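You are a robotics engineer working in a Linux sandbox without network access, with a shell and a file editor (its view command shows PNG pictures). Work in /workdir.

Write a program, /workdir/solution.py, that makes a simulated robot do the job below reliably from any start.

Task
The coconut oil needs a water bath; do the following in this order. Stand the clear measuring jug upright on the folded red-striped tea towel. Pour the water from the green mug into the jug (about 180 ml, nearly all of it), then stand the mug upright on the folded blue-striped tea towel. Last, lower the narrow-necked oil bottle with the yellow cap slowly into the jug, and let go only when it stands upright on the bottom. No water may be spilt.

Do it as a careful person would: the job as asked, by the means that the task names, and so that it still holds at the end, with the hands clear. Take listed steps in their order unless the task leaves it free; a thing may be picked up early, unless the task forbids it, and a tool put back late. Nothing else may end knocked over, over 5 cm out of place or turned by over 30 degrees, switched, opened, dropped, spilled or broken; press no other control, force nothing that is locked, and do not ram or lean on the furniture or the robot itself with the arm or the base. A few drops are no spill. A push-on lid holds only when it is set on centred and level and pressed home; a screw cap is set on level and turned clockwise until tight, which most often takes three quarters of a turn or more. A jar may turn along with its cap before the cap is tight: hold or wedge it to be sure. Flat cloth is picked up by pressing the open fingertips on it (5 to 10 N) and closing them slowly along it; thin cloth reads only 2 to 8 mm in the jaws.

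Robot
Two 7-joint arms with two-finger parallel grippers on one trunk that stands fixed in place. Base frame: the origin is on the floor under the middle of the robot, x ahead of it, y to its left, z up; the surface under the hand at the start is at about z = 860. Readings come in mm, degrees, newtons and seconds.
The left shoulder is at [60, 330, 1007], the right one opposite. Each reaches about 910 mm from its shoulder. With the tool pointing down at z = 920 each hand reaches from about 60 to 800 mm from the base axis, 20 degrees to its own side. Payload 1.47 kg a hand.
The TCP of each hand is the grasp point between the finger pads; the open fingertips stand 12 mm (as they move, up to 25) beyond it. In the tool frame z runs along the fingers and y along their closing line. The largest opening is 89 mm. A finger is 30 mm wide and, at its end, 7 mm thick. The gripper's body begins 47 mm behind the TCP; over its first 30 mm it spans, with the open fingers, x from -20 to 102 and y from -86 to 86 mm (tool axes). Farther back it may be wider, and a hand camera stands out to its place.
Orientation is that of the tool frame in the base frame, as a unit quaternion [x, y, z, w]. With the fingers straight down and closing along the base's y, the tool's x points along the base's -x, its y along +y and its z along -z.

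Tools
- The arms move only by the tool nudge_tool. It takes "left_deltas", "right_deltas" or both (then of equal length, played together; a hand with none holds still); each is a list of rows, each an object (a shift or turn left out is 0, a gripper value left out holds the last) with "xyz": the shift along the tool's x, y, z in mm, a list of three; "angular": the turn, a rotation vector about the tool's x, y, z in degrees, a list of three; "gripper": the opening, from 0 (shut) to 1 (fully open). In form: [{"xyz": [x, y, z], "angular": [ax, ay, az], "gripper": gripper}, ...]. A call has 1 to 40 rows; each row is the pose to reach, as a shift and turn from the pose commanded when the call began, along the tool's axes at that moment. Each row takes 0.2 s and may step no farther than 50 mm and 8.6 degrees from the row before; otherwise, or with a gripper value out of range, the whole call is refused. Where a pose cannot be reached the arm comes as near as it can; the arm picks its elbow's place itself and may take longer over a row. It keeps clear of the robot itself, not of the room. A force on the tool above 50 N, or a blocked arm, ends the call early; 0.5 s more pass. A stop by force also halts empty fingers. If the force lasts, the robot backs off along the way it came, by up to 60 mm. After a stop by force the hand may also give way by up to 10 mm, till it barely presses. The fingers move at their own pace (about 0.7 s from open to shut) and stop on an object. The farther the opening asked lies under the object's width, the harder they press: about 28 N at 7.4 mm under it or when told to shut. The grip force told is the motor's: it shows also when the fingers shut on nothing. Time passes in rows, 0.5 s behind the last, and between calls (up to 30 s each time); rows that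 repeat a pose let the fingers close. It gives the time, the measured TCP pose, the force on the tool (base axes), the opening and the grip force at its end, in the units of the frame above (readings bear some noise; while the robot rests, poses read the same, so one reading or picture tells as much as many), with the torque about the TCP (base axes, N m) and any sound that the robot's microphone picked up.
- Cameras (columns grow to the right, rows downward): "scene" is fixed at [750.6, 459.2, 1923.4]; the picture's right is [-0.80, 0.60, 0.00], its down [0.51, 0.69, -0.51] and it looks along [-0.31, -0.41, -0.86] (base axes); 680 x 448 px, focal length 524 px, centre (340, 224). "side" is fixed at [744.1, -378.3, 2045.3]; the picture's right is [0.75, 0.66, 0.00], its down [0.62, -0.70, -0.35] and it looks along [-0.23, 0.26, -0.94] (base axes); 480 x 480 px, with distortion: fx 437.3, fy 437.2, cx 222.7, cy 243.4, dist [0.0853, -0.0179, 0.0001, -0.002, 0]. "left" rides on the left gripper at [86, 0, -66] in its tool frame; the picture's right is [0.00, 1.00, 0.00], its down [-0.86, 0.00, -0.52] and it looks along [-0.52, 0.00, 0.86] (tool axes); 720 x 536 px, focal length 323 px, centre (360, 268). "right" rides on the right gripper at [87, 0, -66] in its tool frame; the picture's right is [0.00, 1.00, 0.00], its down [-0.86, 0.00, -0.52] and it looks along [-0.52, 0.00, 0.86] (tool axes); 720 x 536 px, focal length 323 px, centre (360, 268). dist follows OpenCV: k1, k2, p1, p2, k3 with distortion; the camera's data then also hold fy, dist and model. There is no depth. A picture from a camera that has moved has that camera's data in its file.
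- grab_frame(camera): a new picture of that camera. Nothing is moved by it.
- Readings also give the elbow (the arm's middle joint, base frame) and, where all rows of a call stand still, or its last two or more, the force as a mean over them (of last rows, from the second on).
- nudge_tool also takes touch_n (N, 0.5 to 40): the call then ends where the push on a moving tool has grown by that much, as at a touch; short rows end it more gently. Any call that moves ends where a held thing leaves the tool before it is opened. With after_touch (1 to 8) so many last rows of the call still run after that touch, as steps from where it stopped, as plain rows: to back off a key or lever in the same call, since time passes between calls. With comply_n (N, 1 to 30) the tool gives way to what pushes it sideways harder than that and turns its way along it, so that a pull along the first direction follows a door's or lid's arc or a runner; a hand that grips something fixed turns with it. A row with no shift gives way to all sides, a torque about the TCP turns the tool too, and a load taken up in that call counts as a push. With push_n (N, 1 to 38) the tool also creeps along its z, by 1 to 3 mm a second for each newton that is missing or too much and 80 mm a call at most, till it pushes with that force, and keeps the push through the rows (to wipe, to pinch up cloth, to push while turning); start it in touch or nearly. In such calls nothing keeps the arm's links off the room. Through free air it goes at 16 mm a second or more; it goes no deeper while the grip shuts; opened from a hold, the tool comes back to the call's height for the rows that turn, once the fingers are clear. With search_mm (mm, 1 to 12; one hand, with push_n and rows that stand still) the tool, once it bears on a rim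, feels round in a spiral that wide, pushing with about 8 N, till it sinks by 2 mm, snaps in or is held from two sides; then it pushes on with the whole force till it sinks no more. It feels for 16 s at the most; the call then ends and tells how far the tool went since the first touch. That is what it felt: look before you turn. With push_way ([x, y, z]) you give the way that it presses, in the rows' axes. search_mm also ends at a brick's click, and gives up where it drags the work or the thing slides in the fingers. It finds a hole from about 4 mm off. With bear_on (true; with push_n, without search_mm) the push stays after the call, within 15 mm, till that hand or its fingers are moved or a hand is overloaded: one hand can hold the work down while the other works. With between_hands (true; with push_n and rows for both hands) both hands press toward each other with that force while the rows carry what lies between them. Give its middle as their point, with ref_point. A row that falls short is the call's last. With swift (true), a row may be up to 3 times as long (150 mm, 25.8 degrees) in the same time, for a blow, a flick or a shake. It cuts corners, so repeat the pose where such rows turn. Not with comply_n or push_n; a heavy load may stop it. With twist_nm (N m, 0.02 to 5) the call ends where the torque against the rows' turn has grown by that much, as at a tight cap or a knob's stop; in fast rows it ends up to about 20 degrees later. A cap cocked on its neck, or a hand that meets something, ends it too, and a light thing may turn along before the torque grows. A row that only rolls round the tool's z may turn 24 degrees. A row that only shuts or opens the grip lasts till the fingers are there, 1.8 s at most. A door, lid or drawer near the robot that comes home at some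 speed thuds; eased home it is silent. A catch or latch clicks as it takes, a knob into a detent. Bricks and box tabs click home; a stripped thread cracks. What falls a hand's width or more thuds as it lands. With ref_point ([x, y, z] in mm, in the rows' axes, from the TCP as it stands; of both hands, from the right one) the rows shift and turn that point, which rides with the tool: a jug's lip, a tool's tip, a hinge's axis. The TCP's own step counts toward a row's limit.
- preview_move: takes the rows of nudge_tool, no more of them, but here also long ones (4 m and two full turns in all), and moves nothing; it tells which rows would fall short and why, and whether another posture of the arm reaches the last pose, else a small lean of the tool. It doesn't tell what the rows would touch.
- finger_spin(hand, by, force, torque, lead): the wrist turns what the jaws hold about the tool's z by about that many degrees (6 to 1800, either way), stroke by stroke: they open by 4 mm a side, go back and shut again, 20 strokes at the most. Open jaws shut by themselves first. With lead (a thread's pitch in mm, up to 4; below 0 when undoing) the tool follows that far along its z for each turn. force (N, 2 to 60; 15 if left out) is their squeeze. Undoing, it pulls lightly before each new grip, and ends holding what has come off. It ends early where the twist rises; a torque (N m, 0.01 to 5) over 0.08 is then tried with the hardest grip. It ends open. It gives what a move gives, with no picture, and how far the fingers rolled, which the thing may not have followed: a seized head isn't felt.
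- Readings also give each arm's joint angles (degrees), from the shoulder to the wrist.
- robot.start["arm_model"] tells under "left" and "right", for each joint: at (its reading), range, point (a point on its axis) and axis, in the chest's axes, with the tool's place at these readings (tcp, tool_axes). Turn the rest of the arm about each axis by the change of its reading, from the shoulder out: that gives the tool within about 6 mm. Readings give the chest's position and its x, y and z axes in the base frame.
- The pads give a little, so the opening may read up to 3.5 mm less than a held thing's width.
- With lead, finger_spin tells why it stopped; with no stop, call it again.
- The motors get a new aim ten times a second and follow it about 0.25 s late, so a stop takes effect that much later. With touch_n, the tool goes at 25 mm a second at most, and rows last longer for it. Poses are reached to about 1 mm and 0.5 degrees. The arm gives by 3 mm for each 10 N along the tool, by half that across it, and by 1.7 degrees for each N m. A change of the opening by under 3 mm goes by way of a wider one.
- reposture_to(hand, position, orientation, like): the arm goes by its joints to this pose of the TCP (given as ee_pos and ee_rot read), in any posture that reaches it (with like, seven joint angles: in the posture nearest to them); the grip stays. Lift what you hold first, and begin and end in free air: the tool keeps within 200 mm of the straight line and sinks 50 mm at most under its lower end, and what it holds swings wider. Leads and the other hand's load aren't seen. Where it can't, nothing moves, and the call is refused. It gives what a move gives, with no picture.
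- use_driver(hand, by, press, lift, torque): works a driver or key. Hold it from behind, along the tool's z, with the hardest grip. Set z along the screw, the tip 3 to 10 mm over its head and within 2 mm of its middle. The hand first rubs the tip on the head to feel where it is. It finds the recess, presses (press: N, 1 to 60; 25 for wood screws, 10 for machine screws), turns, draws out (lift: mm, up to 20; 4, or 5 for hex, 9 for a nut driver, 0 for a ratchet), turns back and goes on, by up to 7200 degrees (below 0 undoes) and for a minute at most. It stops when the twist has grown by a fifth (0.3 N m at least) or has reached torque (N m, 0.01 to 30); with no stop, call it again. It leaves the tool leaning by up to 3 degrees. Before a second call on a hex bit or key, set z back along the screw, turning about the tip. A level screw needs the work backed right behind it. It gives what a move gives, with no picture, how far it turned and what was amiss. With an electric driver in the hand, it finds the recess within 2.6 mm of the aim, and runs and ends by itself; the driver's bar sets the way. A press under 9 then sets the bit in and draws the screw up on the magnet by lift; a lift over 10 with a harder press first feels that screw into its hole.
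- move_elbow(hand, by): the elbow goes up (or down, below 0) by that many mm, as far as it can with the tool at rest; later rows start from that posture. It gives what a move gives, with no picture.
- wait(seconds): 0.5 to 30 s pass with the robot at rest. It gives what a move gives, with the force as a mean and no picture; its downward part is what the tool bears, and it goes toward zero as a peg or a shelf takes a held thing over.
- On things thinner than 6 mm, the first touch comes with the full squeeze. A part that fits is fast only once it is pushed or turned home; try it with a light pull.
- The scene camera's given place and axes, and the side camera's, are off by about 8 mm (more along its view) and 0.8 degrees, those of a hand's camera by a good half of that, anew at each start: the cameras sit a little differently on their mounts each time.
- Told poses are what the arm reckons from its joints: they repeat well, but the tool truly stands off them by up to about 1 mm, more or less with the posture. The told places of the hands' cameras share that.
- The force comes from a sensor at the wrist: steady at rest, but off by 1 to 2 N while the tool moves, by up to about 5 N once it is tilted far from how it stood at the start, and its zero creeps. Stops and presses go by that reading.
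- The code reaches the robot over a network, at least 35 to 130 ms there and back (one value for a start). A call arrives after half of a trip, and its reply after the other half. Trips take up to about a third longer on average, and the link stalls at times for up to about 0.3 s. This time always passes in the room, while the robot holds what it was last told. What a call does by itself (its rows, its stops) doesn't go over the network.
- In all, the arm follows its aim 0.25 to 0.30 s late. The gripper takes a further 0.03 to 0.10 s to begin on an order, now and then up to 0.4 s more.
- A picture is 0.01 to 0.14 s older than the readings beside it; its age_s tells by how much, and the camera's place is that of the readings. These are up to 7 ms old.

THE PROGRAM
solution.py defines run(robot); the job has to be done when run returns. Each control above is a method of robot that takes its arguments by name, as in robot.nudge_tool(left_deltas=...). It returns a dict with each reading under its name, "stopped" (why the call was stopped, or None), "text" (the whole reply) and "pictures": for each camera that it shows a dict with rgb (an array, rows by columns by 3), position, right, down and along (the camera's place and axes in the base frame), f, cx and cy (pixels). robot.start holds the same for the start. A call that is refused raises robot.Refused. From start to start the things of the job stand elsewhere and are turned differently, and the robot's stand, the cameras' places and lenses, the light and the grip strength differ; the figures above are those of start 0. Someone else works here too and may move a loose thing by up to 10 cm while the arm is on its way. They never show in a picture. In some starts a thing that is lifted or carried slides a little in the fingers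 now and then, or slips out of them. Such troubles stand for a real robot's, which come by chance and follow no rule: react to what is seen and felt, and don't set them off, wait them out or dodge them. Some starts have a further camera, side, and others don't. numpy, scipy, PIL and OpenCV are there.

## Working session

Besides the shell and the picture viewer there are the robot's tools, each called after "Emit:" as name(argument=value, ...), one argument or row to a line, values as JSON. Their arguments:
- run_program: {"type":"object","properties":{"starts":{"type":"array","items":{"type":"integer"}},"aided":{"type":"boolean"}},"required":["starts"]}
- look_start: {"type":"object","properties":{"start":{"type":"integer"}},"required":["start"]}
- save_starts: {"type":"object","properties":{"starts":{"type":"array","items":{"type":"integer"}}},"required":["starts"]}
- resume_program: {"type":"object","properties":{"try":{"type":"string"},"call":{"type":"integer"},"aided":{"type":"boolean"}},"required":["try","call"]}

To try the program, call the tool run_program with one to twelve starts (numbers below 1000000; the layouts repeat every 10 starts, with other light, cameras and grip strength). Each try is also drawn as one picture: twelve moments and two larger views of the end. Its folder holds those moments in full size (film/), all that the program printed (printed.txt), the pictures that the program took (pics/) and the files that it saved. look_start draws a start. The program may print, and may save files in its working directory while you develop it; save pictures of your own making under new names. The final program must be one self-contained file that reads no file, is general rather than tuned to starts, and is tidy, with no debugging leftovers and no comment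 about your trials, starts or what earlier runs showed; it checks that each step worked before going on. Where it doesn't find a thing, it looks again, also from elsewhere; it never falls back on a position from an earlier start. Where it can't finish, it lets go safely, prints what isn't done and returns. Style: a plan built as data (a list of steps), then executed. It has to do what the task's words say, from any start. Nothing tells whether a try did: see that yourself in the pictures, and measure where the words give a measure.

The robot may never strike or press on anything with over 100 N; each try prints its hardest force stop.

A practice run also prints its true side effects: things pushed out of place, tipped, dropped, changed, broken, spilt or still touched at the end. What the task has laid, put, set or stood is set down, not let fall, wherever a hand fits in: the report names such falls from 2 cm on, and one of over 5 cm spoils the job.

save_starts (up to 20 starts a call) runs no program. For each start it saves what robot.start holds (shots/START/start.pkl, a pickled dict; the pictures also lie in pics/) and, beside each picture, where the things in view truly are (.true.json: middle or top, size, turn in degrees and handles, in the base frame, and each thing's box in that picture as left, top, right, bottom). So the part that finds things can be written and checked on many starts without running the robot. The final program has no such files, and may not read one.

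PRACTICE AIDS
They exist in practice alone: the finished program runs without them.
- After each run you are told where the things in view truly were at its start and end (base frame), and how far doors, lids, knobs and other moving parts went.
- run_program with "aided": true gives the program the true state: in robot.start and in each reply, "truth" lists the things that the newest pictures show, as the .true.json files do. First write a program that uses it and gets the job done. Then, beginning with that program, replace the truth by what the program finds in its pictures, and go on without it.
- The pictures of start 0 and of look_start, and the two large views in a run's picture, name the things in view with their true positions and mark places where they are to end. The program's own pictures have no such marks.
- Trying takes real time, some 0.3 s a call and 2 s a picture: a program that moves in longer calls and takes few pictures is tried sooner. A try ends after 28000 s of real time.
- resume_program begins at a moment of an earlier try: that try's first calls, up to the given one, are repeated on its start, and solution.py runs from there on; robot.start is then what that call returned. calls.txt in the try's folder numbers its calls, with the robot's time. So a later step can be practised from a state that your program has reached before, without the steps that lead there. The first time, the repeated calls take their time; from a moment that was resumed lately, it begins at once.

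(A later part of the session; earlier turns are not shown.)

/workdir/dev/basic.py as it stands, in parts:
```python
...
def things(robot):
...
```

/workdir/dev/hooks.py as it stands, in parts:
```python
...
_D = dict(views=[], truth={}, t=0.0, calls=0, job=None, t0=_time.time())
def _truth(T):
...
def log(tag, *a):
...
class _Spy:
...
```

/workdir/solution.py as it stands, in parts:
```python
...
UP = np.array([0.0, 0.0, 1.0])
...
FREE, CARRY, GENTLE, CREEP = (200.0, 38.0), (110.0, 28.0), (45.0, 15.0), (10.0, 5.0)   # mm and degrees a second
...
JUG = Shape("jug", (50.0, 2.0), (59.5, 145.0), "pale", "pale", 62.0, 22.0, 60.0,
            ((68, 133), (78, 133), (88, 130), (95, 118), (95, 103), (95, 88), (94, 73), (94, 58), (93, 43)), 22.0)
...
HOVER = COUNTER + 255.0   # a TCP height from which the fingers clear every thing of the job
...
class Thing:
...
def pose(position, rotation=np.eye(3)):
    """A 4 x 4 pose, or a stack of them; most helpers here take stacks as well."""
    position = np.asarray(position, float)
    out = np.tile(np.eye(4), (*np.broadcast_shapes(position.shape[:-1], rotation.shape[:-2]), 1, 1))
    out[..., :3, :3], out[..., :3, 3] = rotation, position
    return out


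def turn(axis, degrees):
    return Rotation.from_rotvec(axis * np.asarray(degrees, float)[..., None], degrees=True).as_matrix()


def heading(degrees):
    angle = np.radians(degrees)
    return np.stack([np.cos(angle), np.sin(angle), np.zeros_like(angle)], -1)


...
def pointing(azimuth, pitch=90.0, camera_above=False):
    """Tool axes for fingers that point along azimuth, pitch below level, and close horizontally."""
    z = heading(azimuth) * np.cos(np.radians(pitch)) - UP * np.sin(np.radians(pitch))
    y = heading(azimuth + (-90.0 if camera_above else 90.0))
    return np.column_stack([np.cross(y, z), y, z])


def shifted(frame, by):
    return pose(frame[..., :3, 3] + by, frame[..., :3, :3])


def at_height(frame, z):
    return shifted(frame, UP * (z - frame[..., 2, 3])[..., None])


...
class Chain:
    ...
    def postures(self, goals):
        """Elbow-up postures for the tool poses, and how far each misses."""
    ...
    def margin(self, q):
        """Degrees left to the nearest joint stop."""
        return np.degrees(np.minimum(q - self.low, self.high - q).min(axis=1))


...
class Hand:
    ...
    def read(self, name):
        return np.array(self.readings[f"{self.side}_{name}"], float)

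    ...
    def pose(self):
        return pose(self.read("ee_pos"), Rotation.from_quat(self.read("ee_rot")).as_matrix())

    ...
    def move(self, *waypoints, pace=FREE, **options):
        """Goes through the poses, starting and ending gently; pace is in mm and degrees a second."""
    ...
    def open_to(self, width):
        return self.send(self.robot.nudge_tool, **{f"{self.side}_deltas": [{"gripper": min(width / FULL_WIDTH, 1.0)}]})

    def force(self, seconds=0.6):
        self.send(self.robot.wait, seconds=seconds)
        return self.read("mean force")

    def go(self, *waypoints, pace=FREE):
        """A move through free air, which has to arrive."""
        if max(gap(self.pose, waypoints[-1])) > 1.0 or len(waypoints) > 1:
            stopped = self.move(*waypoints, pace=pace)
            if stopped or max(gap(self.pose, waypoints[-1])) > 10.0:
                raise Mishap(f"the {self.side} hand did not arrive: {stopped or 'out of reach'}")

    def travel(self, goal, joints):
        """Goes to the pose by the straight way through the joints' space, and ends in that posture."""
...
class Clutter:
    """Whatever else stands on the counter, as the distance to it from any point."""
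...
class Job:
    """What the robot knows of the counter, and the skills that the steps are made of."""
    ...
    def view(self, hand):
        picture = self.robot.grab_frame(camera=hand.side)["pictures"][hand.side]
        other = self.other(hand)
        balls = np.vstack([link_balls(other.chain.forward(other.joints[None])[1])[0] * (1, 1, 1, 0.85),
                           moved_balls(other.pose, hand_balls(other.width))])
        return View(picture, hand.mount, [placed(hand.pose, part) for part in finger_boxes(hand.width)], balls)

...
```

```bash
cd /workdir && cat parts/30_find.py parts/40_hand.py
```

```text
# ---------------------------------------------------------------- finding things

def soft(contrast):
    return contrast / np.sqrt(1.0 + contrast ** 2)


def outline_match(view, shape, frames, probe):
    """Summed contrast across the shape's outline, probe mm to each side, and how much of it is in view."""
    (foot_radius, foot_z), (rim_radius, rim_z) = shape.foot, shape.rim
    eyes = np.einsum("nji,nj->ni", frames[:, :3, :3], view.origin - frames[:, :3, 3])
    flare = (rim_radius - foot_radius) / (rim_z - foot_z)
    half = np.arccos(np.clip((foot_radius + flare * (eyes[:, 2] - foot_z)) / np.hypot(*eyes[:, :2].T), 0, 1))[:, None]
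    spread = np.concatenate([np.linspace(-0.8, 0.8, 6), np.repeat([-1.0, 1.0], 5), np.zeros(24)])
    around = np.concatenate([np.zeros(16), np.linspace(-np.pi, np.pi, 24, endpoint=False)])
    rise = np.concatenate([np.zeros(6), np.tile(np.linspace(0.15, 0.85, 5), 2), np.ones(24)])
    angle = np.arctan2(eyes[:, 1], eyes[:, 0])[:, None] + half * spread + around
    radial = np.stack([np.cos(angle), np.sin(angle), np.zeros_like(angle)], -1)
    points = radial * (foot_radius + rise * (rim_radius - foot_radius))[:, None] \
        + UP * (foot_z + rise * (rim_z - foot_z))[:, None]
    near_rim = (rise == 1) & (np.abs(around) < half)
    far_rim = (rise == 1) & ~near_rim
    outward = probe * unit(radial + 0.6 * UP * (1.0 * far_rim - (near_rim | (rise == 0)))[..., None])
    inner, outer = (view.project(placed(frames, points + sign * outward)) for sign in (-1, 1))
    blur = 0.45 * probe * view.focal[0] / np.median(np.linalg.norm(eyes - UP * rim_z, axis=1))
    wall, top = (sample(ink, inner) - sample(ink, outer)
                 for ink in (view.ink(shape.wall_ink, blur), view.ink(shape.top_ink, blur)))
    contrast = np.where(far_rim, top, np.where(near_rim, np.abs(wall), wall))
    weight = sample(view.clear, inner) * sample(view.clear, outer) * np.where(rise == 1, 1.0, np.minimum(half, 1.0))
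    if shape.wall_ink == shape.top_ink:
        weight = weight * np.where(near_rim, 0.2, 1.0)
    return (np.maximum(soft(contrast), -0.2) * weight).mean(1), weight.mean(1)


def outline_score(views, shape, frames, probe):
    """Mean contrast across the outline, from about 0 to 1; near views count more."""
    weights = np.array([1 / np.linalg.norm(view.origin - frames[:, :3, 3].mean(0)) for view in views])
    matches = [outline_match(view, shape, frames, probe) for view in views]
    contrast, seen = np.tensordot(weights / weights.max(), matches, 1)
    return contrast / (np.maximum(seen, 0.35) + 0.03 * len(views))


def refine(views, shape, frame, freedoms, probes=(5.0, 3.0, 2.0, 1.5)):
    """Moves the frame to the best match. freedoms are rows of a shift and a turn about the rim's middle."""
    moves = np.array(list(product((0, -1, 1), repeat=len(freedoms)))) @ np.array(freedoms, float)
    for probe in probes:
        for size in (0.5, 0.2):
            steps = pose(moves[:, :3] * probe * size, Rotation.from_rotvec(moves[:, 3:] * probe * size, True).as_matrix())
            steps = pose(UP * shape.height) @ steps @ pose(-UP * shape.height)
            for _ in range(8):
                scores = outline_score(views, shape, frame @ steps, probe)
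                frame = frame @ steps[scores.argmax()]
                if scores.argmax() == 0:
                    break
    return frame, float(outline_score(views, shape, frame[None], 3.0)[0])


def handle_direction(views, shape, frame):
    """The frame turned so that its x points at the handle, and how plainly the handle shows there."""
    frames = frame @ pose(np.zeros(3), turn(UP, np.arange(0.0, 360.0, 1.5)))
    line = placed(frames, shape.handle_line)
    total, seen = np.zeros(len(frames)), np.zeros(len(frames))
    body = placed(frame, np.vstack([circle(shape.foot[0], shape.foot[1], 24), circle(*shape.rim, 24)]))
    for view in views:
        flank = (shape.handle_width / 2 + 4) * unit(np.cross(np.gradient(line, axis=1), line - view.origin))
        ink = view.ink(shape.wall_ink, 2.5 * view.focal[0] / np.linalg.norm(view.origin - line[0, 0]))
        middle, left, right = (sample(ink, view.project(line + side * flank)) for side in (0, -1, 1))
        shown = sample(view.without(view.clear.copy(), [body]), view.project(line))
        total += (shown * np.maximum(soft(middle - np.maximum(left, right)), -0.1)).mean(1)
        seen += shown.mean(1)
    scores = total / (seen + 0.15 * len(views))
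    scores = sum(np.roll(scores, shift) for shift in range(-2, 3)) / 5
    return frames[scores.argmax()], float(scores.max())


def grid(area, step):
    return np.stack(np.meshgrid(*(np.arange(low, high, step) for low, high in area), indexing="ij"), -1)


def area_around(frame, reach):
    return tuple((middle - reach, middle + reach) for middle in frame[:2, 3])


def find_standing(views, shape, area, level):
    """The best match for the shape standing upright in the area at that level, and its score."""
    spots = grid(area, 6.0 if shape.rim[0] < 30 else 8.0).reshape(-1, 2)
    frames = pose(np.column_stack([spots, np.full(len(spots), level)]))
    scores, found = outline_score(views, shape, frames, 7.0), []
    for _ in range(4):
        best = scores.argmax()
        found.append(refine(views, shape, frames[best], SLIDING))
        scores[np.linalg.norm(spots - spots[best], axis=1) < 30] = -1
    return max(found, key=lambda each: each[1])


def find_towel(views, colour, area, covers):
    """The middle of the striped square, and its score. covers are things that may hide part of it."""
    cell = 3.0
    spots = grid([(low - 110, high + 110) for low, high in area], cell)
    points = np.dstack([spots, np.full(spots.shape[:2], COUNTER + TOWEL_THICKNESS - 3)])
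    evidence, seen = np.zeros((2, *spots.shape[:2]), np.float32)
    for view in views:
        pixels = view.project(points)
        shown = sample(view.without(view.clear.copy(), covers), pixels)
        cloth = cv2.morphologyEx(sample(view.ink(colour, 0.7), pixels) * shown, cv2.MORPH_CLOSE, np.ones((9, 9)))
        evidence += (2 * cloth - 1) * shown
        seen += shown
    evidence /= seen + 0.1
    offsets = grid([(-129.0, 130.0)] * 2, cell)
    best = -np.inf, None
    for yaw in range(0, 90, 6):
        edge = np.abs(offsets @ turn(UP, yaw)[:2, :2]).max(-1) - TOWEL_SIDE / 2
        kernel = (edge < 0) - 1.0 * ((edge >= 0) & (edge < 15))
        match = cv2.filter2D(evidence, -1, kernel / np.abs(kernel).sum(), borderType=cv2.BORDER_CONSTANT)
        if match.max() > best[0]:
            best = float(match.max()), pose(points.reshape(-1, 3)[match.argmax()], turn(UP, yaw))
    return at_height(best[1], COUNTER + TOWEL_THICKNESS), best[0]


# ---------------------------------------------------------------- moving a hand

class Hand:
    """One arm with its gripper and camera. Both hands share the newest readings."""

    def __init__(self, robot, side, readings):
        self.robot, self.side, self.readings = robot, side, readings
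        self.chain = Chain(robot.start, side)
        self.outward = np.sign(self.chain.shoulder[1])
        self.mount, self.tare = np.zeros(6), np.zeros(3)

    def read(self, name):
        return np.array(self.readings[f"{self.side}_{name}"], float)

    @property
    def pose(self):
        return pose(self.read("ee_pos"), Rotation.from_quat(self.read("ee_rot")).as_matrix())

    @property
    def joints(self):
        return np.radians(self.read("joint angles"))

    @property
    def width(self):
        return float(self.read("width"))

    def send(self, control, **arguments):
        """Calls a control of the robot and tells why it stopped early, if it did."""
        reply = control(**arguments)
        self.readings.update(reply)
        return reply["stopped"]

    def play(self, poses, **options):
        back = np.linalg.inv(self.pose)
        rows = [{"xyz": (back @ each)[:3, 3].tolist(),
                 "angular": Rotation.from_matrix((back @ each)[:3, :3]).as_rotvec(degrees=True).tolist()}
                for each in poses]
        return self.send(self.robot.nudge_tool, **{f"{self.side}_deltas": rows}, **options)

    def move(self, *waypoints, pace=FREE, **options):
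        """Goes through the poses, starting and ending gently; pace is in mm and degrees a second."""
        path = [self.pose, *waypoints]
        lengths = [max(np.divide(gap(a, b), pace)) + 1e-6 for a, b in zip(path, path[1:])]
        marks = np.concatenate([[0.0], np.cumsum(lengths)])
        calls = int(np.ceil(marks[-1] / (32 * ROW_TIME)))
        rows = int(np.ceil(marks[-1] / calls / ROW_TIME))
        speeds = np.concatenate([[0.33, 0.67], np.ones(max(rows - 2, 0)), [0.67, 0.33, 0.0]])
        for call in range(calls):
            times = marks[-1] * (call + np.cumsum(speeds) / speeds.sum()) / calls
            legs = np.clip(np.searchsorted(marks, times) - 1, 0, len(lengths) - 1)
            stopped = self.play([between(path[i], path[i + 1], (t - marks[i]) / lengths[i])
                                 for i, t in zip(legs, times)], **options)
            if stopped:
                return stopped
        return None

    def open_to(self, width):
        return self.send(self.robot.nudge_tool, **{f"{self.side}_deltas": [{"gripper": min(width / FULL_WIDTH, 1.0)}]})

    def force(self, seconds=0.6):
        self.send(self.robot.wait, seconds=seconds)
        return self.read("mean force")

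    def go(self, *waypoints, pace=FREE):
        """A move through free air, which has to arrive."""
        if max(gap(self.pose, waypoints[-1])) > 1.0 or len(waypoints) > 1:
            stopped = self.move(*waypoints, pace=pace)
            if stopped or max(gap(self.pose, waypoints[-1])) > 10.0:
                raise Mishap(f"the {self.side} hand did not arrive: {stopped or 'out of reach'}")

    def travel(self, goal, joints):
        """Goes to the pose by the straight way through the joints' space, and ends in that posture."""
        self.go(*self.chain.forward(np.array(self.chain.swing(self.joints, joints)))[0][:-1], goal)
        if np.degrees(np.abs(self.joints - joints).max()) > 8.0:
            self.send(self.robot.reposture_to, hand=self.side, position=goal[:3, 3].tolist(),
                      orientation=Rotation.from_matrix(goal[:3, :3]).as_quat().tolist(),
                      like=np.degrees(joints).tolist())
            self.force()
        log('travel', self.side, np.degrees(self.joints), np.degrees(joints))
```

```bash
cd /workdir && cat parts/50_plan.py parts/60_job.py
```

```text
# ---------------------------------------------------------------- planning

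class Clutter:
    """Whatever else stands on the counter, as the distance to it from any point."""
    CELL = 10.0
    CORNER = np.array([100.0, -1000.0, COUNTER])
    CELLS = (100, 200, 75)

    def __init__(self, points):
        cells = np.round((points - self.CORNER) / self.CELL).astype(int)
        cells = cells[((cells >= (0, 0, 4)) & (cells < self.CELLS)).all(1)]
        hits = np.zeros(self.CELLS, int)
        np.add.at(hits, tuple(cells.T), 1)
        solid = np.flip(np.logical_or.accumulate(np.flip(hits >= 4, 2), 2), 2)
        patches, _ = ndimage.label(solid[..., 0], np.ones((3, 3)))
        solid &= (np.bincount(patches.ravel())[patches] >= 15)[..., None]
        self.field = self.CELL * ndimage.distance_transform_edt(~solid)

    def distance(self, points):
        cells = np.moveaxis((points - self.CORNER) / self.CELL, -1, 0)
        return ndimage.map_coordinates(self.field, cells, order=1, mode="nearest")


def posts_of(thing):
    """Upright cylinders (x, y, radius, bottom, top) round a thing and its handle."""
    shape, frame = thing.shape, thing.now
    posts = [(*frame[:2, 3], shape.radius, frame[2, 3], frame[2, 3] + shape.height)]
    if shape.handle:
        line = placed(frame, shape.handle_line)
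        posts.append((*line[:, :2].mean(0), 22.0, frame[2, 3], line[:, 2].max() + 6))
    return posts


def post_distance(points, posts):
    x, y, radius, bottom, top = np.array(posts).T
    beside = np.hypot(points[..., :1] - x, points[..., 1:2] - y) - radius
    beyond = np.maximum(bottom - points[..., 2:], points[..., 2:] - top)
    return (np.hypot(beside.clip(0), beyond.clip(0)) + np.maximum(beside, beyond).clip(None, 0)).min(-1)


class Rehearsal:
    """Plays an arm's moves in thought, many at once, and prices them; what cannot be done costs infinity."""

    def __init__(self, chain, width, clutter, posts):
        self.chain, self.hand, self.clutter, self.posts = chain, hand_balls(width), clutter, posts

    def room(self, balls):
        points = balls[..., :3]
        return np.minimum(self.clutter.distance(points), post_distance(points, self.posts)) - balls[..., 3]

    def price(self, q, load=None):
        """Prices of the joints' stops and of the room left round the links, the hand and the load."""
        tool, points, _ = self.chain.forward(q)
        parts = [(self.chain.margin(q), 6.0, 35.0)]
        for balls, least, ample in ((link_balls(points), 15.0, 90.0), (moved_balls(tool, self.hand), 4.0, 45.0)):
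            over_counter = np.where(balls[..., 0] > 200, balls[..., 2] - balls[..., 3] - COUNTER, np.inf)
            parts.append((np.minimum(self.room(balls), over_counter).min(1), least, ample))
        parts.append((self.room(moved_balls(tool, load)).min(1) if load is not None else np.full(len(q), np.inf),
                      -8.0, 45.0))
        return np.column_stack([np.where(left < least, np.inf, 6 * ((ample - left).clip(0) / (ample - least)) ** 2)
                                for left, least, ample in parts])

    def swing(self, q, goals):
        """The price of going from one posture to each of the goals by the joints."""
        return np.max([self.price(each) for each in self.chain.swing(q, goals)], axis=0).sum(1)

    def follow(self, q, cost, stops, loads=None):
        """Follows the stops (routes by stops of tool poses); gives the last postures and the grown costs."""
        q, cost, worst = q.copy(), cost.copy(), np.zeros((len(q), 4))
        start = self.chain.forward(q)[0]
        for end in np.swapaxes(stops, 0, 1):
            live = np.isfinite(cost + worst.sum(1))
            if not live.any():
                break
            distance, angle = gap(start[live], end[live])
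            steps = int(np.ceil(max(distance.max() / 40, angle.max() / 12, 1e-3)))
            for share in np.linspace(0.0, 1.0, steps + 1)[1:]:
                after, miss = self.chain.solve(q[live], between(start[live], end[live], share), 3)
                swung = np.degrees(np.abs(after - q[live]).max(1))
                strain = swung / np.maximum(distance / 4 + angle, 10.0) * steps
                price = self.price(after, None if loads is None else loads[live])
                price[:, 0] += np.where((miss > 1.0) | (strain > 4.0), np.inf, (strain - 1.8).clip(0) ** 2)
                cost[live] += 0.004 * swung + 0.03 * price.sum(1)
                q[live], worst[live] = after, np.maximum(worst[live], price)
            start = end
        return q, cost + worst.sum(1)


def grasps_for(shape):
    """Tool poses in the thing's own frame, and how much less each is liked than the best."""
    if shape is JUG:
        return [(pose((86.0, 0.0, 108.0), pointing(180.0, pitch, inside)), (90.0 - pitch) / 30 + 1.5 * inside)
                for pitch, inside in product((90.0, 75.0, 60.0), (False, True))]
    if shape is MUG:
        # As deep as the gripper's body lets the rim come, and with the handle clear of both fingers.
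        depth = {pitch: min((41 - shape.radius * np.cos(np.radians(pitch))) / np.sin(np.radians(pitch)), 36.0)
                 for pitch in (55.0, 65.0, 75.0, 90.0)}
        return [(pose(UP * (shape.height - depth[pitch]), pointing(azimuth, pitch)), abs(np.sin(np.radians(azimuth))))
                for azimuth, pitch in product((-45, -30, 0, 30, 45, 150, 165, 180, 195, 210), depth)]
    # The fingertips end at the cap's lower edge, above the bottle's shoulder.
    lowest = {pitch: fingertip(shape.jaws) * np.sin(np.radians(pitch)) + 15 * np.cos(np.radians(pitch))
              for pitch in (35.0, 50.0, 65.0, 90.0)}
    return [(pose(UP * (shape.foot[1] - 5 + lowest[pitch]), pointing(azimuth, pitch, True)), (90.0 - pitch) / 60)
            for azimuth, pitch in product(range(0, 360, 15), lowest)]


@dataclass
class Routes:
    """Ways to carry a thing: its frames on the way and at the end, each routes by stops."""
    way: np.ndarray
    ending: np.ndarray
    cost: np.ndarray
    choice: list


def routes_to(start, endings, costs, choices, rise):
    """Low routes from the start to above the first frame of each ending, coming in rise mm over that."""
    parts = []
    for lift, detour in ((22.0, 0.0), (22.0, -110.0), (22.0, 110.0), (60.0, 0.0), (170.0, 0.0)):
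        goals = endings[:, 0]
        low = max(start[2, 3], COUNTER + TOWEL_THICKNESS) + lift
        over = at_height(goals, np.maximum(goals[:, 2, 3] + rise, low))
        span = (start[:3, 3] - goals[:, :3, 3]) * (1, 1, 0)
        beside = shifted(over, unit(span) * np.minimum(np.linalg.norm(span, axis=1, keepdims=True), 160.0))
        first = np.broadcast_to(at_height(start, low), goals.shape)
        last = at_height(beside, low)
        middle = shifted(between(first, last, 0.5), detour * np.cross(UP, unit(span)))
        parts.append((np.stack([first, middle, last, beside, over], 1), costs + lift / 25 + abs(detour) / 100))
    ways, prices = zip(*parts)
    return Routes(np.concatenate(ways), np.concatenate([endings] * len(parts)), np.concatenate(prices),
                  choices * len(parts))


def standing_routes(start, spots, costs, rise, turns=range(-135, 181, 45)):
    """Routes that end with the thing upright on one of the spots, turned any way."""
    choices = list(product(range(len(spots)), turns))
    endings = np.array([[pose(spots[spot], turn(UP, bearing(start[:3, 0]) + by))] for spot, by in choices])
    return routes_to(start, endings, np.array([costs[spot] + abs(by) / 180 for spot, by in choices]), choices, rise)


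def pouring_frames(jug, lip, way, clearance, tilts):
    """Frames of the mug as it tips over its lip (a direction in its own frame) into the jug, toward way."""
    inside = 42.0
    edge = pose(-MUG.rim[0] * heading(lip) - UP * MUG.height)
    frames = []
    for tilt in tilts:
        slope = np.radians(np.clip(tilt, 1e-3, 90.0))
        above = JUG.height + clearance + min(MUG.height * np.cos(slope), inside / np.tan(slope))
        place = jug[:3, 3] + UP * above - heading(way) * (JUG.rim[0] - inside)
        frames.append(pose(place, turn(heading(way + 90.0), tilt) @ turn(UP, way - lip)) @ edge)
    return np.array(frames)


def pouring_routes(start, in_hand, jug):
    """Routes that end by tipping the mug away from the hand, over a lip clear of its handle and the fingers."""
    away = bearing(np.cross(in_hand[1, :3], UP))
    lips = sorted((side for side in (0.0, -20.0, 20.0, -40.0, 40.0) if abs(wrapped(away + side)) > 64), key=abs)[:1]
    choices = [(away + side, way, clearance) for side, way, clearance in product(lips, range(0, 360, 20), (14.0, 32.0))]
    if not choices:
        return None
    endings = np.array([pouring_frames(jug, *choice, (0.0, *POUR_TILTS)) for choice in choices])
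    costs = np.array([abs(lip - away) / 30 + clearance / 10 for lip, _, clearance in choices])
    return routes_to(start, endings, costs, choices, 6.0)


def price_routes(rehearsal, shape, options):
    """Prices each (posture, cost so far, in_hand, routes); gives the best price, option and route."""
    index = [(number, route) for number, option in enumerate(options) for route in range(len(option[3].cost))]
    q, cost, in_hand = (np.array([options[number][part] for number, _ in index]) for part in range(3))
    way, ending, extra = (np.concatenate([getattr(option[3], part) for option in options])
                          for part in ("way", "ending", "cost"))
    to_tool = np.linalg.inv(in_hand)[:, None]
    q, cost = rehearsal.follow(q, cost + extra, way @ to_tool, moved_balls(in_hand, shape.balls))
    _, cost = rehearsal.follow(q, cost, ending @ to_tool)
    return cost.min(), *index[cost.argmin()]


# ---------------------------------------------------------------- the robot at the counter

class Job:
    """What the robot knows of the counter, and the skills that the steps are made of."""

    def __init__(self, robot):
        self.robot = robot
        readings = dict(robot.start)
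        self.hands = [Hand(robot, side, readings) for side in ("left", "right")]
        self.things, self.towels, self.clutter = {}, {}, None
        self.first_places = {}
        self.poured = 0.0

    def other(self, hand):
        return self.hands[self.hands[0] is hand]

    def by_nearness(self, frame):
        return sorted(self.hands, key=lambda hand: np.linalg.norm(hand.chain.shoulder - frame[:3, 3]))

    # ------------------------------------------------------------ seeing

    def view(self, hand):
        picture = self.robot.grab_frame(camera=hand.side)["pictures"][hand.side]
        other = self.other(hand)
        balls = np.vstack([link_balls(other.chain.forward(other.joints[None])[1])[0] * (1, 1, 1, 0.85),
                           moved_balls(other.pose, hand_balls(other.width))])
        return View(picture, hand.mount, [placed(hand.pose, part) for part in finger_boxes(hand.width)], balls)

    def views(self, *hands):
        """New views in which whatever a hand holds counts as cover."""
        views = [self.view(hand) for hand in hands or self.hands]
        for view in views:
            view.boxes += [placed(thing.now, thing.shape.hull) for thing in self.things.values() if thing.holder]
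        return views

    def level_at(self, frame):
        on_towel = any(np.abs(placed(np.linalg.inv(towel), frame[None, :3, 3])[0, :2]).max() < TOWEL_SIDE / 2
                       for towel in self.towels.values())
        return COUNTER + TOWEL_THICKNESS * on_towel

    def spot(self, shape, views, area, level):
        """The shape's frame if the views show it standing in the area, else None."""
        frame, score = find_standing(views, shape, area, level)
        if abs(self.level_at(frame) - level) > 10:
            frame, score = find_standing(views, shape, area_around(frame, 40), self.level_at(frame))
        log('spot', shape.name, frame, score)
        return frame if score > 0.48 else None

    def locate(self, thing, views):
        """Finds the thing anew, from elsewhere if need be, and tells how far it is from where it was."""
        before = thing.frame
        for reach, sight in ((135, lambda: views), (200, lambda: self.look_round(before))):
            seen = sight()
            frame = self.spot(thing.shape, seen, area_around(before, reach), before[2, 3])
            if frame is not None:
                break
        else:
            raise Mishap(f"the {thing.shape.name} is not seen standing")
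        thing.frame = pose(frame[:3, 3], before[:3, :3])
        if thing.shape.handle:
            turned, score = handle_direction(seen, thing.shape, thing.frame)
            log('handle', thing.shape.name, turned, score)
            if score > 0.15:
                thing.frame = turned
        distance, angle = gap(before, thing.frame)
        return distance + angle

    def locate_towel(self, colour, views):
        before = self.towels[colour]
        for reach, sight in ((110, lambda: views), (200, lambda: self.look_round(before))):
            covers = [placed(thing.frame, thing.shape.hull) for thing in self.things.values() if not thing.holder]
            frame, score = find_towel(sight(), colour, area_around(before, reach), covers)
            log('towel', colour, frame, score)
            if score > 0.3:
                self.towels[colour] = frame
                return gap(before, frame)[0]
        raise Mishap(f"the {colour} towel is not seen")

    def look_round(self, target):
        """Views of the target from other places, by each hand that is free."""
        views = []
        for hand in self.hands:
            if not any(thing.holder is hand for thing in self.things.values()):
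                for ahead in (440.0, 300.0):
                    self.watch(hand, target, ahead)
                    views += self.views(hand)
        return views

    # ------------------------------------------------------------ moving

    def rehearsal(self, hand, width, *but):
        other = self.other(hand)
        balls = np.vstack([link_balls(other.chain.forward(other.joints[None])[1])[0, 3::2],
                           moved_balls(other.pose, np.array([(0, 0, -30, 75), (20, 0, -110, 85.0)]))])
        posts = [(x, y, radius, z - radius, z + radius) for x, y, z, radius in balls] + [(-20.0, 0.0, 40.0, 0.0, 2000.0)]
        posts += [post for thing in self.things.values() if thing.shape not in but and thing.holder is not hand
                  for post in posts_of(thing)]
        return Rehearsal(hand.chain, width, self.clutter, posts)

    def watch(self, hand, target, ahead=340.0, clear_of=None):
        """Takes the empty hand up to its own side of the target, its camera turned on it."""
        keep_off = max(hand.outward * frame[1, 3] for frame in (target, target if clear_of is None else clear_of))
        place = np.array([ahead, hand.outward * np.clip(keep_off + 340, 300, 560), 1280.0])
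        goals = np.array([pose(place, pointing(azimuth, pitch, True))
                          for azimuth, pitch in product(range(-90, 91, 15), (10.0, 25.0, 40.0, 55.0, 70.0))])
        sight = unit(placed(np.linalg.inv(goals), target[None, :3, 3] + 70 * UP)[:, 0] - CAMERA_PLACE)
        q, miss = hand.chain.postures(goals)
        cost = np.degrees(np.arccos(sight @ BEST_SIGHT)) / 10 + 0.5 * np.abs(q[:, ::2]).sum(1) + miss
        if hand.pose[2, 3] < HOVER - 10:
            hand.go(at_height(hand.pose, HOVER))
        for lift in (0.0, 70.0, 70.0):
            hand.go(shifted(hand.pose, UP * lift))
            price = cost + self.rehearsal(hand, FULL_WIDTH).swing(hand.joints, q)
            if np.isfinite(price.min()):
                return hand.travel(goals[price.argmin()], q[price.argmin()])
        raise Mishap(f"the {hand.side} hand has no free way up")

    def plan_grasp(self, hand, thing, routes_for):
        """The grasp (in the thing's frame) and the posture over it from which the carry goes best."""
        grasps, cost = map(np.array, zip(*grasps_for(thing.shape)))
        tools = thing.frame @ grasps
        hovers = at_height(tools, np.maximum(tools[:, 2, 3] + 70, HOVER))
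        high, miss = hand.chain.postures(hovers)
        cost = np.where(miss < 1.0, cost, np.inf) + self.rehearsal(hand, thing.shape.opening).swing(hand.joints, high)
        low, cost = self.rehearsal(hand, thing.shape.opening, thing.shape).follow(high, cost, tools[:, None])
        usable = [(number, routes_for(thing.frame, np.linalg.inv(grasps[number])))
                  for number in np.argsort(cost) if np.isfinite(cost[number])]
        usable = [each for each in usable if each[1] is not None][:16]
        if not usable:
            return None
        options = [(low[number], cost[number], np.linalg.inv(grasps[number]), routes) for number, routes in usable]
        price, option, route = price_routes(self.rehearsal(hand, thing.shape.jaws, thing.shape), thing.shape, options)
        best = usable[option][0]
        log('grasp', hand.side, thing.shape.name, len(usable), price, tools[best], usable[option][1].choice[route])
        return (grasps[best], hovers[best], high[best]) if np.isfinite(price) else None

    def plan_carry(self, thing, routes_for):
        """The best route for the held thing as (way, ending, choice), or None."""
        hand, routes = thing.holder, routes_for(thing.now, thing.in_hand)
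        price, _, best = price_routes(self.rehearsal(hand, hand.width), thing.shape,
                                      [(hand.joints, 0.0, thing.in_hand, routes)])
        log('carry', price, routes.choice[best], routes.way[best][0][2, 3])
        return (routes.way[best], routes.ending[best], routes.choice[best]) if np.isfinite(price) else None

    # ------------------------------------------------------------ handling

    def pick(self, thing, target, routes_for):
        """Takes the thing in a grasp that suits the routes to the target, and lifts it a little."""
        for hand in self.by_nearness(thing.frame):
            self.watch(self.other(hand), target, clear_of=thing.frame)
            self.watch(hand, thing.frame)
            self.locate(thing, self.views())
            plan = self.plan_grasp(hand, thing, routes_for)
            if plan:
                break
        else:
            raise Mishap(f"no hand has a way to carry the {thing.shape.name}")
        grasp, hover, posture = plan
        hand.open_to(thing.shape.opening)
        hand.travel(hover, posture)
        above = thing.shape.height - grasp[2, 3] + 40
        for height in [above] * int(hover[2, 3] - thing.frame[2, 3] - grasp[2, 3] > above + 20) + [0.0]:
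            if self.locate(thing, self.views(hand)) > 20:
                raise Mishap(f"the {thing.shape.name} has been moved")
            hand.go(at_height(thing.frame @ grasp, hand.pose[2, 3]), pace=GENTLE)
            if height:
                hand.go(shifted(thing.frame @ grasp, UP * height), pace=CARRY)
        if hand.move(thing.frame @ grasp, pace=GENTLE, touch_n=4.0):
            raise Mishap(f"the fingers met something on their way to the {thing.shape.name}")
        hand.tare = hand.force()
        hand.open_to(0.0)
        log('closed', hand.width, hand.read('grip_force'), hand.read('wrist_force'), hand.read('ft_torque'))
        if not -7 < hand.width - thing.shape.jaws < 5:
            raise Mishap(f"the fingers did not shut on the {thing.shape.name}")
        thing.holder, thing.in_hand = hand, np.linalg.inv(grasp)
        self.carry(thing, shifted(thing.now, 12 * UP), pace=GENTLE)
        log('weight', hand.tare - hand.force(), hand.read('ft_torque'))

    def carry(self, thing, *frames, pace=CARRY, **options):
        """Moves the held thing through the frames; tells whether a touch ended the move."""
        hand = thing.holder
        stopped = hand.move(*(frame @ np.linalg.inv(thing.in_hand) for frame in frames), pace=pace, **options)
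        log('carried', stopped, hand.width, thing)
        if hand.width < thing.shape.jaws - 9:
            thing.frame = at_height(pose(thing.now[:3, 3], thing.frame[:3, :3]), self.level_at(thing.now))
            thing.holder = None
            raise Mishap(f"the {thing.shape.name} slipped out of the fingers")
        if stopped and "touch_n" not in options:
            raise Mishap(f"a move with the {thing.shape.name} was stopped: {stopped}")
        return bool(stopped)

    def set_down(self, thing, goal):
        """Lowers the thing slowly till it stands at the goal, lets go and lifts the hand away."""
        hand = thing.holder
        if self.carry(thing, shifted(goal, 14 * UP), pace=GENTLE, touch_n=5.0):
            log('early touch')
        elif not self.carry(thing, shifted(goal, -12 * UP), pace=CREEP, touch_n=4.0):
            raise Mishap(f"the {thing.shape.name} found nothing to stand on")
        log('down', thing.now[2, 3] - goal[2, 3], hand.force() - hand.tare)
        thing.frame, thing.holder = at_height(thing.now, goal[2, 3]), None
        hand.open_to(thing.shape.opening)
        hand.go(shifted(hand.pose, 60 * UP), pace=GENTLE)
        hand.go(at_height(hand.pose, max(hand.pose[2, 3], HOVER)))

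    def recover(self):
        """After a mishap: empty hands open and go straight up."""
        for hand in self.hands:
            if not any(thing.holder is hand for thing in self.things.values()) and hand.pose[2, 3] < HOVER + 30:
                hand.open_to(max(hand.width, 60.0) if hand.width < 60 else FULL_WIDTH)
                hand.move(at_height(hand.pose, max(hand.pose[2, 3] + 60, HOVER)), pace=CARRY)
```

```bash
cd /workdir && cat parts/70_steps.py dev/hooks.py build.sh
```

```text
# ---------------------------------------------------------------- the steps

def survey(job):
    """Calibrates both hand cameras, finds the things and maps the clutter round them."""
    for hand in job.hands:
        goal = pose((400.0, hand.outward * 380, 1290.0), pointing(0.0, 60.0, True))
        hand.travel(goal, hand.chain.postures(goal[None])[0][0])
    overview, points = [], []
    for hand in job.hands:
        rest, groups = hand.pose, []
        for group in SURVEY:
            groups.append([])
            for (x, y, z), azimuth, pitch in group:
                hand.go(pose((x, hand.outward * y, z), pointing(hand.outward * azimuth, pitch, True)))
                groups[-1].append(job.view(hand))
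        hand.go(rest)
        hand.mount, matches = calibrate(sum(groups, []))
        log('mount', hand.mount, matches)
        if matches < 150:
            raise Mishap(f"the {hand.side} camera could not be calibrated")
        overview += [group[0] for group in groups]
        points += [surface_points(*group) for group in groups if len(group) == 3]
    points = np.vstack(points)
    for colour in ("red", "blue"):
        job.towels[colour], score = find_towel(overview, colour, WORK_AREA, [])
        if score < 0.4:
            raise Mishap(f"the {colour} towel was not found")
    for shape in (JUG, MUG, BOTTLE):
        frame = job.spot(shape, overview, WORK_AREA, COUNTER)
        if frame is None:
            raise Mishap(f"the {shape.name} was not found")
        job.things[shape] = Thing(shape, handle_direction(overview, shape, frame)[0] if shape.handle else frame)
        job.first_places[shape] = frame[:3, 3]
        points = points[post_distance(points, posts_of(job.things[shape])) > 18]
    job.clutter = Clutter(points)
    log('points', points)


def hand_over(job, thing):
    """Stands the thing on bare counter where the other hand reaches it."""
    hand, known = thing.holder, [*job.first_places.values(), *(towel[:3, 3] for towel in job.towels.values())]
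    spots = grid(((min(place[0] for place in known), 640.0), (-280.0, 281.0)), 35.0).reshape(-1, 2)
    spots = np.column_stack([spots, np.full(len(spots), COUNTER)])
    room = job.rehearsal(hand, hand.width).room(np.column_stack([spots + 30 * UP, np.zeros(len(spots))]))
    for towel in job.towels.values():
        room = np.minimum(room, np.abs(placed(np.linalg.inv(towel), spots)[:, :2]).max(1) - TOWEL_SIDE / 2 + 25)
    reach = np.max([np.linalg.norm(spots - each.chain.shoulder, axis=1) for each in job.hands], axis=0)
    cost = np.where(room > 85, reach / 100 - room.clip(0, 150) / 30, np.inf)
    best = np.argsort(cost)[:12]
    route = job.plan_carry(thing, lambda start, _: standing_routes(start, spots[best], cost[best], 22.0))
    if route is None:
        raise Mishap(f"there is no free place for the {thing.shape.name}")
    job.carry(thing, *route[0])
    job.set_down(thing, route[1][0])


def stand_on_towel(job, shape, colour):
    thing = job.things[shape]

    def routes_for(start, _):
        return standing_routes(start, [job.towels[colour][:3, 3]], [0.0], 22.0)

    if thing.holder and job.plan_carry(thing, routes_for) is None:
        hand_over(job, thing)
    if not thing.holder:
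        job.pick(thing, job.towels[colour], routes_for)
    job.locate_towel(colour, job.views())
    for _ in range(3):
        route = job.plan_carry(thing, routes_for)
        if route is None:
            raise Mishap(f"there is no way to the {colour} towel")
        job.carry(thing, *route[0])
        if job.locate_towel(colour, job.views()) < 15:
            return job.set_down(thing, route[1][0])
    raise Mishap(f"the {colour} towel does not keep its place")


def stands_on_towel(job, shape, colour):
    thing, views = job.things[shape], job.views()
    job.locate(thing, views)
    job.locate_towel(colour, views)
    return gap(thing.frame, job.towels[colour])[0] < 30


def pour(job, source, vessel):
    mug, jug = job.things[source], job.things[vessel]

    def routes_for(start, in_hand):
        return pouring_routes(start, in_hand, jug.frame)

    if not mug.holder:
        job.pick(mug, jug.frame, routes_for)
    hand = mug.holder
    job.locate(jug, job.views(job.other(hand)))
    route = job.plan_carry(mug, routes_for)
    if route is None:
        raise Mishap("there is no way to pour into the jug")
    way, _, choice = route
    job.carry(mug, *way)
    if job.locate(jug, job.views(job.other(hand))) > 20:
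        raise Mishap("the jug has been moved")
    frames = pouring_frames(jug.frame, *choice, (0.0, *POUR_TILTS))
    job.carry(mug, frames[0], pace=GENTLE)
    full = hand.force(1.5)
    job.carry(mug, *frames[1:3], pace=GENTLE)
    for frame in frames[3:]:
        job.carry(mug, frame, pace=POURING)
        log('pouring', hand.force() - full)
        log('snap', job)
    log('pouring', hand.force(3.0) - full)
    job.carry(mug, *frames[-2::-1])
    job.poured += (hand.force(1.5) - full)[2] / 0.00981
    log('poured', job.poured)
    job.carry(mug, *way[:1:-1])


def has_poured(job, source, vessel):
    return job.poured > 0.85 * WATER_ML


def lower_into(job, shape, vessel):
    bottle, jug = job.things[shape], job.things[vessel]

    def routes_for(start, _):
        return standing_routes(start, [jug.frame[:3, 3] + UP * JUG_FLOOR], [0.0], JUG.height + 20, range(-90, 91, 30))

    if not bottle.holder:
        job.pick(bottle, jug.frame, routes_for)
    hand = bottle.holder
    job.locate(jug, job.views(job.other(hand)))
    route = job.plan_carry(bottle, routes_for)
    if route is None:
        raise Mishap("there is no way into the jug")
    job.carry(bottle, *route[0])
    if job.locate(jug, job.views(job.other(hand))) > 20:
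        raise Mishap("the jug has been moved")
    goal = pose(jug.frame[:3, 3] + UP * JUG_FLOOR, route[1][0][:3, :3])
    job.carry(bottle, at_height(goal, bottle.now[2, 3]), pace=GENTLE)
    job.set_down(bottle, goal)


def stands_in(job, shape, vessel):
    bottle, jug, views = job.things[shape], job.things[vessel], job.views()
    job.locate(bottle, views)
    return gap(bottle.frame, jug.frame)[0] < 20


def withdraw(job):
    for hand in job.hands:
        job.watch(hand, job.things[JUG].frame)


@dataclass(frozen=True)
class Step:
    words: str
    do: callable
    check: callable = None
    on: tuple = ()


PLAN = [
    Step("find the things", survey),
    Step("stand the jug on the red towel", stand_on_towel, stands_on_towel, (JUG, "red")),
    Step("pour the mug's water into the jug", pour, has_poured, (MUG, JUG)),
    Step("stand the mug on the blue towel", stand_on_towel, stands_on_towel, (MUG, "blue")),
    Step("lower the bottle into the jug", lower_into, stands_in, (BOTTLE, JUG)),
    Step("take the hands clear", withdraw),
]


def carry_out(job, step):
    for _ in range(4):
        try:
            step.do(job, *step.on)
            if step.check is None or step.check(job, *step.on):
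                return True
            print(f"{step.words}: not yet as it should be")
        except (Mishap, job.robot.Refused) as trouble:
            print(f"{step.words}: {trouble}")
            job.recover()
    return False


def run(robot):
    job = Job(robot)
    for number, step in enumerate(PLAN):
        if not carry_out(job, step):
            print("Not done: " + "; ".join(left.words for left in PLAN[number:]))
            return
        print(f"Done: {step.words}")


# ---------------------------------------------------------------- DEV ONLY
import pickle as _pk, time as _time, traceback as _tb
np.set_printoptions(precision=1, suppress=True, linewidth=170)
_D = dict(views=[], truth={}, t=0.0, calls=0, job=None, t0=_time.time())
def _truth(T):
    o = {}
    for x in T or []:
        n = x['name']
        if n == 'folded tea towel': n = 'red' if x['centre'][1] < 150 else 'blue'
        n = {'measuring jug': 'jug', 'oil bottle': 'bottle', 'jug': None}.get(n, n)
        if n in ('jug', 'mug', 'bottle', 'red', 'blue'):
            off = {'jug': 15, 'mug': 19}.get(n, 0)
            o[n] = (np.r_[x['centre'][:2], x['foot_top_z'][0]] - off * heading(x['yaw']), x['yaw'], x['tilt'], np.array(x['centre']))
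    return o
def _f(a):
    if isinstance(a, Thing):
        c = placed(a.now, np.array([[{'jug': 15, 'mug': 19}.get(a.shape.name, 0), 0, {'jug': 72.5, 'mug': 47.5, 'bottle': 100.5}[a.shape.name]]]))[0]
        t = _D['truth'].get(a.shape.name)
        tilt = np.degrees(np.arccos(np.clip(a.now[2, 2], -1, 1)))
        return f"{a.shape.name} foot {a.now[:3, 3].round()} tilt {tilt:.0f}" + (f" | true-est {t[3] - c} tilt {t[2]}" if t else '')
    if isinstance(a, np.ndarray) and a.shape == (4, 4):
        if a[2, 2] > 0.99: return f"{a[:3, 3]} yaw {bearing(a[:3, 0]):.0f}"
        return f"{a[:3, 3]} az {bearing(np.cross(a[:3,1],UP)):.0f} pitch {np.degrees(np.arcsin(-a[2, 2])):.0f}"
    return f"{a:.2f}" if isinstance(a, float) else str(a)
def log(tag, *a):
    if tag == 'points': _D['points'] = a[0].astype('f4'); return
    if tag == 'snap':
        if _D['truth']: a[0].views()
        return
    extra = ''
    if tag in ('spot', 'handle', 'towel') and a[0] in _D['truth']:
        t = _D['truth'][a[0]]; extra = f"ERR {a[1][:3, 3] - t[0]}" + (f" yaw {wrapped(bearing(a[1][:3, 0]) - t[1]):.0f}" if tag == 'handle' else '') + (f" TILT {t[2]}" if t[2] else '')
    print(f"[{_D['t']:.0f}s #{_D['calls']} v{len(_D['views'])}]", tag, *map(_f, a), extra)
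class _Spy:
    def __init__(s, r): s.r = r; s.start = r.start; s.Refused = r.Refused
    def __getattr__(s, n):
        def f(**k):
            out = getattr(s.r, n)(**k); _D['calls'] += 1
            if out.get('truth'):
                new = _truth(out['truth'])
                for name, t in new.items():
                    old = _D['truth'].get(name); held = any(x.holder and x.shape.name == name for x in _D['job'].things.values())
                    if old is not None and not held and np.linalg.norm(old[0] - t[0]) > 4: print(f"   TRUTH #{_D['calls']} {name} {old[0]} -> {t[0]} yaw {old[1]} -> {t[1]} tilt {t[2]}")
                _D['truth'].update(new)
            _D['t'] = out.get('time_s', _D['t'])
            for key in out:
                if not key.startswith(('left_', 'right_', 'chest', 'time_s', 'text', 'stopped', 'pictures', 'truth', 'taken', 'left joints', 'right joints')): print(f"   NOTE #{_D['calls']}", key, out[key])
            if out['stopped']: print(f"   STOP #{_D['calls']}", out['stopped'])
            return out
        return f
_view, _init, _run = Job.view, Job.__init__, run
def _v(job, hand):
    v = _view(job, hand)
    _D['views'].append(dict(picture={**v.picture, 'rgb': None}, call=_D['calls'], side=hand.side, boxes=list(v.boxes), balls=v.balls, T=hand.pose, width=hand.width, truth=dict(_D['truth']), t=_D['t'],
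        things={s.name: (x.now, x.holder.side if x.holder else None) for s, x in job.things.items()}, towels=dict(job.towels)))
    return v
def _i(job, robot): _init(job, robot); _D['job'] = job
Job.view, Job.__init__ = _v, _i
def run(robot):
    _D['truth'] = _truth(robot.start.get('truth'))
    try: _run(_Spy(robot))
    except Exception: print(_tb.format_exc())
    _pk.dump(dict(views=_D['views'], points=_D.get('points'), mount={h.side: h.mount for h in _D['job'].hands}, start={k: v for k, v in robot.start.items() if k != 'pictures'}), open('dev.pkl', 'wb'))
    print('real', round(_time.time() - _D['t0']), 'cpu', round(_time.process_time()))
#!/bin/bash
cd /workdir; cat parts/*.py dev/hooks.py > solution.py; python3 -c "import ast;ast.parse(open('solution.py').read())" && wc -l solution.py
```

View /workdir/runs/007_start2/film.png

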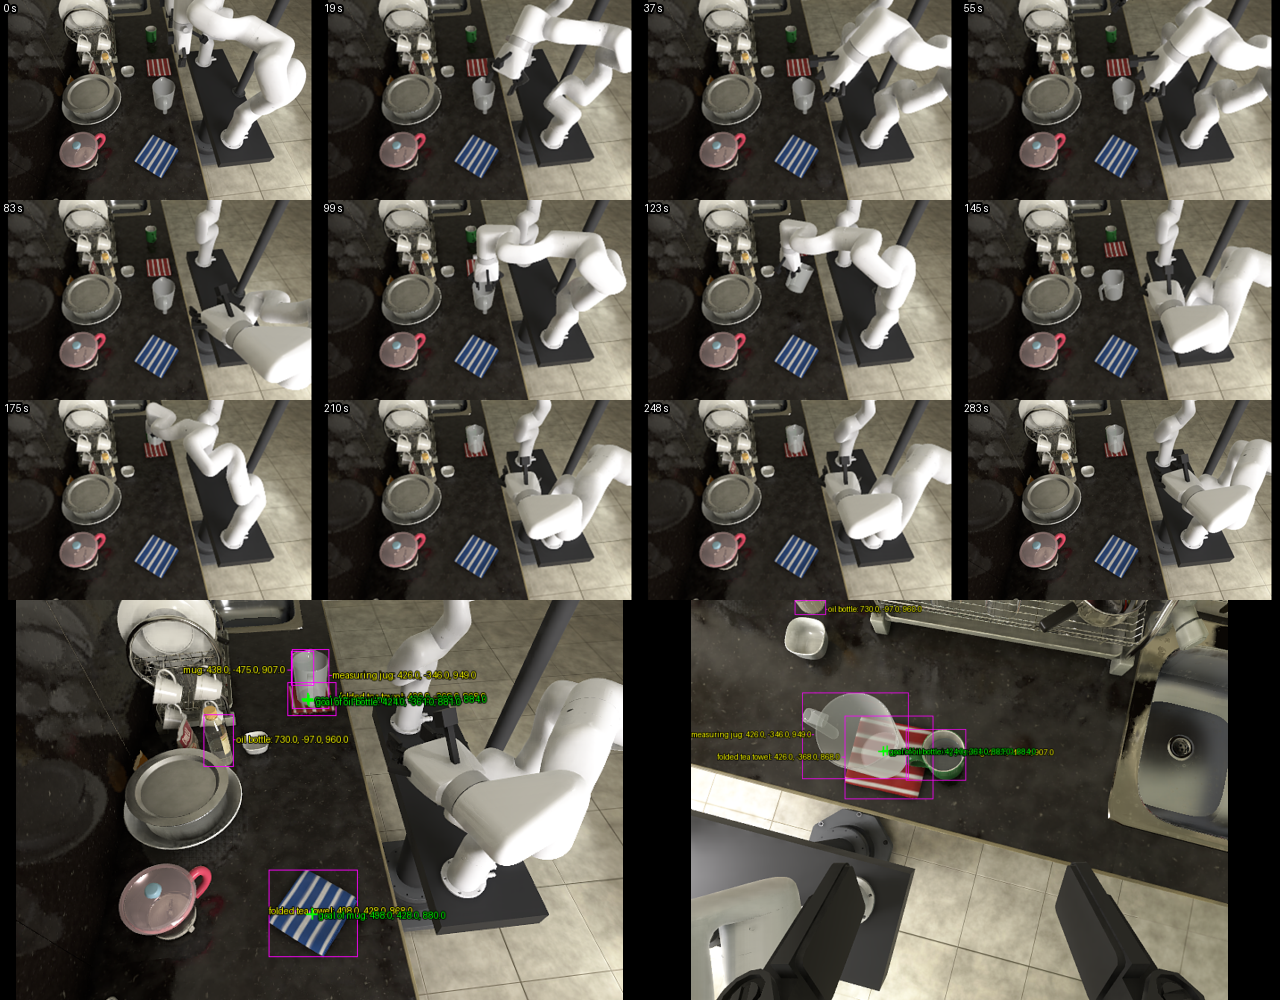

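```bash
cd /workdir && ls runs/007_start2 runs/007_start2/pics | head -30; cat mont.py; cat dev/base.py; ls dev
```

```text
runs/007_start2:
calls.txt
dev.pkl
film
film.png
pics
printed.txt
solution.py

runs/007_start2/pics:
000_left.json
000_left.png
000_right.json
000_right.png
000_scene.json
000_scene.png
000_side.json
000_side.png
010_left.json
010_left.png
013_left.json
013_left.png
015_left.json
015_left.png
018_left.json
018_left.png
020_left.json
020_left.png
023_left.json
023_left.png
import sys, cv2, numpy as np
def mont(files, cols, out, w=None, labels=None):
    ims=[cv2.imread(f) if isinstance(f,str) else f for f in files]
    if w: ims=[cv2.resize(i,(w,int(i.shape[0]*w/i.shape[1])),interpolation=cv2.INTER_AREA if w<i.shape[1] else cv2.INTER_CUBIC) for i in ims]
    H=max(i.shape[0] for i in ims); W=max(i.shape[1] for i in ims)
    rows=(len(ims)+cols-1)//cols
    o=np.zeros((rows*H,cols*W,3),np.uint8)
    for k,i in enumerate(ims):
        r,c=divmod(k,cols); o[r*H:r*H+i.shape[0],c*W:c*W+i.shape[1]]=i
        l=labels[k] if labels else (files[k][-34:] if isinstance(files[k],str) else '')
        cv2.putText(o,l,(c*W+4,r*H+14),0,0.45,(0,255,255),1)
    cv2.imwrite(out,o)
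if __name__=='__main__':
    mont(sys.argv[4:],int(sys.argv[2]),sys.argv[1],int(sys.argv[3]) or None)
import glob, pickle, os
def load(*names):
    return ''.join(open(f).read() for f in sorted(glob.glob('/workdir/parts/*.py')) if not names or os.path.basename(f)[:2] in names)
__pycache__
base.py
basic.py
hooks.py
kin.py
ov.py
```

```bash
cd /workdir && mkdir -p exp && cat > exp/e1.py <<'EOF'

def run(robot):
    _D['truth'] = _truth(robot.start.get('truth'))
    robot = _Spy(robot)
    job = Job(robot)
    try:
        for hand in job.hands:
            goal = pose((400.0, hand.outward * 380, 1290.0), pointing(0.0, 60.0, True))
            hand.travel(goal, hand.chain.postures(goal[None])[0][0])
        hand = job.hands[0]
        def tr():
            t = _D['truth']['jug']; return pose(t[0], turn(UP, t[1]))
        def rim(az, inside):
            # closing line radial at az
            R = pointing(az + (90 if inside else -90), 90.0)
            R = turn(heading(az + 90.0), 3.8) @ R
            return pose(heading(az) * 56.3 + UP * 128, R)
        tests = [('h90', pose((86.0, 0.0, 108.0), pointing(180.0, 90, False)), 60), ('h90in', pose((86.0, 0.0, 108.0), pointing(180.0, 90, True)), 60),
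                 ('h90b', pose((88.0, 0.0, 120.0), pointing(180.0, 90, False)), 60),
                 ('h60in', pose((86.0, 0.0, 108.0), pointing(180.0, 60, True)), 60),
                 ('rim90', rim(90, False), 40), ('rim-90', rim(-90, False), 40), ('rim135', rim(135, False), 40), ('rim45', rim(45, True), 40)]
        job.clutter = Clutter(np.array([[1000., 0, 950]] * 5))
        for name, g, op in tests:
            F = tr(); th = Thing(JUG, F); job.things[JUG] = th
            T = F @ g; H = at_height(T, HOVER)
            q, miss = hand.chain.postures(H[None])
            if miss[0] > 1 or hand.chain.margin(q)[0] < 10: print(name, 'no', miss, hand.chain.margin(q)); continue
            hand.open_to(op); hand.travel(H, q[0]); job.view(hand)
            hand.go(shifted(T, 50 * UP)); hand.move(T, pace=GENTLE, touch_n=4.0)
            tare = hand.force(); tq = hand.read('ft_torque'); hand.open_to(0.0)
            print(name, 'width', hand.width, hand.read('grip_force'), hand.force() - tare)
            th.holder, th.in_hand = hand, np.linalg.inv(g)
            hand.move(shifted(T, 20 * UP), pace=GENTLE); log(name, th)
            f = hand.force(2.0); log(name, th, np.round(100 * (f - tare)), np.round(1000 * (hand.read('ft_torque') - tq)))
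            job.view(hand)
            if _D['truth']['jug'][2] < 3:
                hand.move(shifted(T, 50 * UP), shifted(T, 50 * UP + 80 * heading(180.)), shifted(T, 50 * UP), pace=FREE); log(name, th, hand.width)
            hand.move(shifted(T, 10 * UP), pace=GENTLE)
            hand.move(shifted(T, -5 * UP), pace=CREEP, touch_n=4.0); log(name, th, hand.force() - tare)
            th.holder = None
            hand.open_to(op); hand.go(at_height(hand.pose, HOVER))
    except Exception: print(_tb.format_exc())
EOF
cat parts/*.py dev/hooks.py exp/e1.py > solution.py
```

```text
(no output)
```

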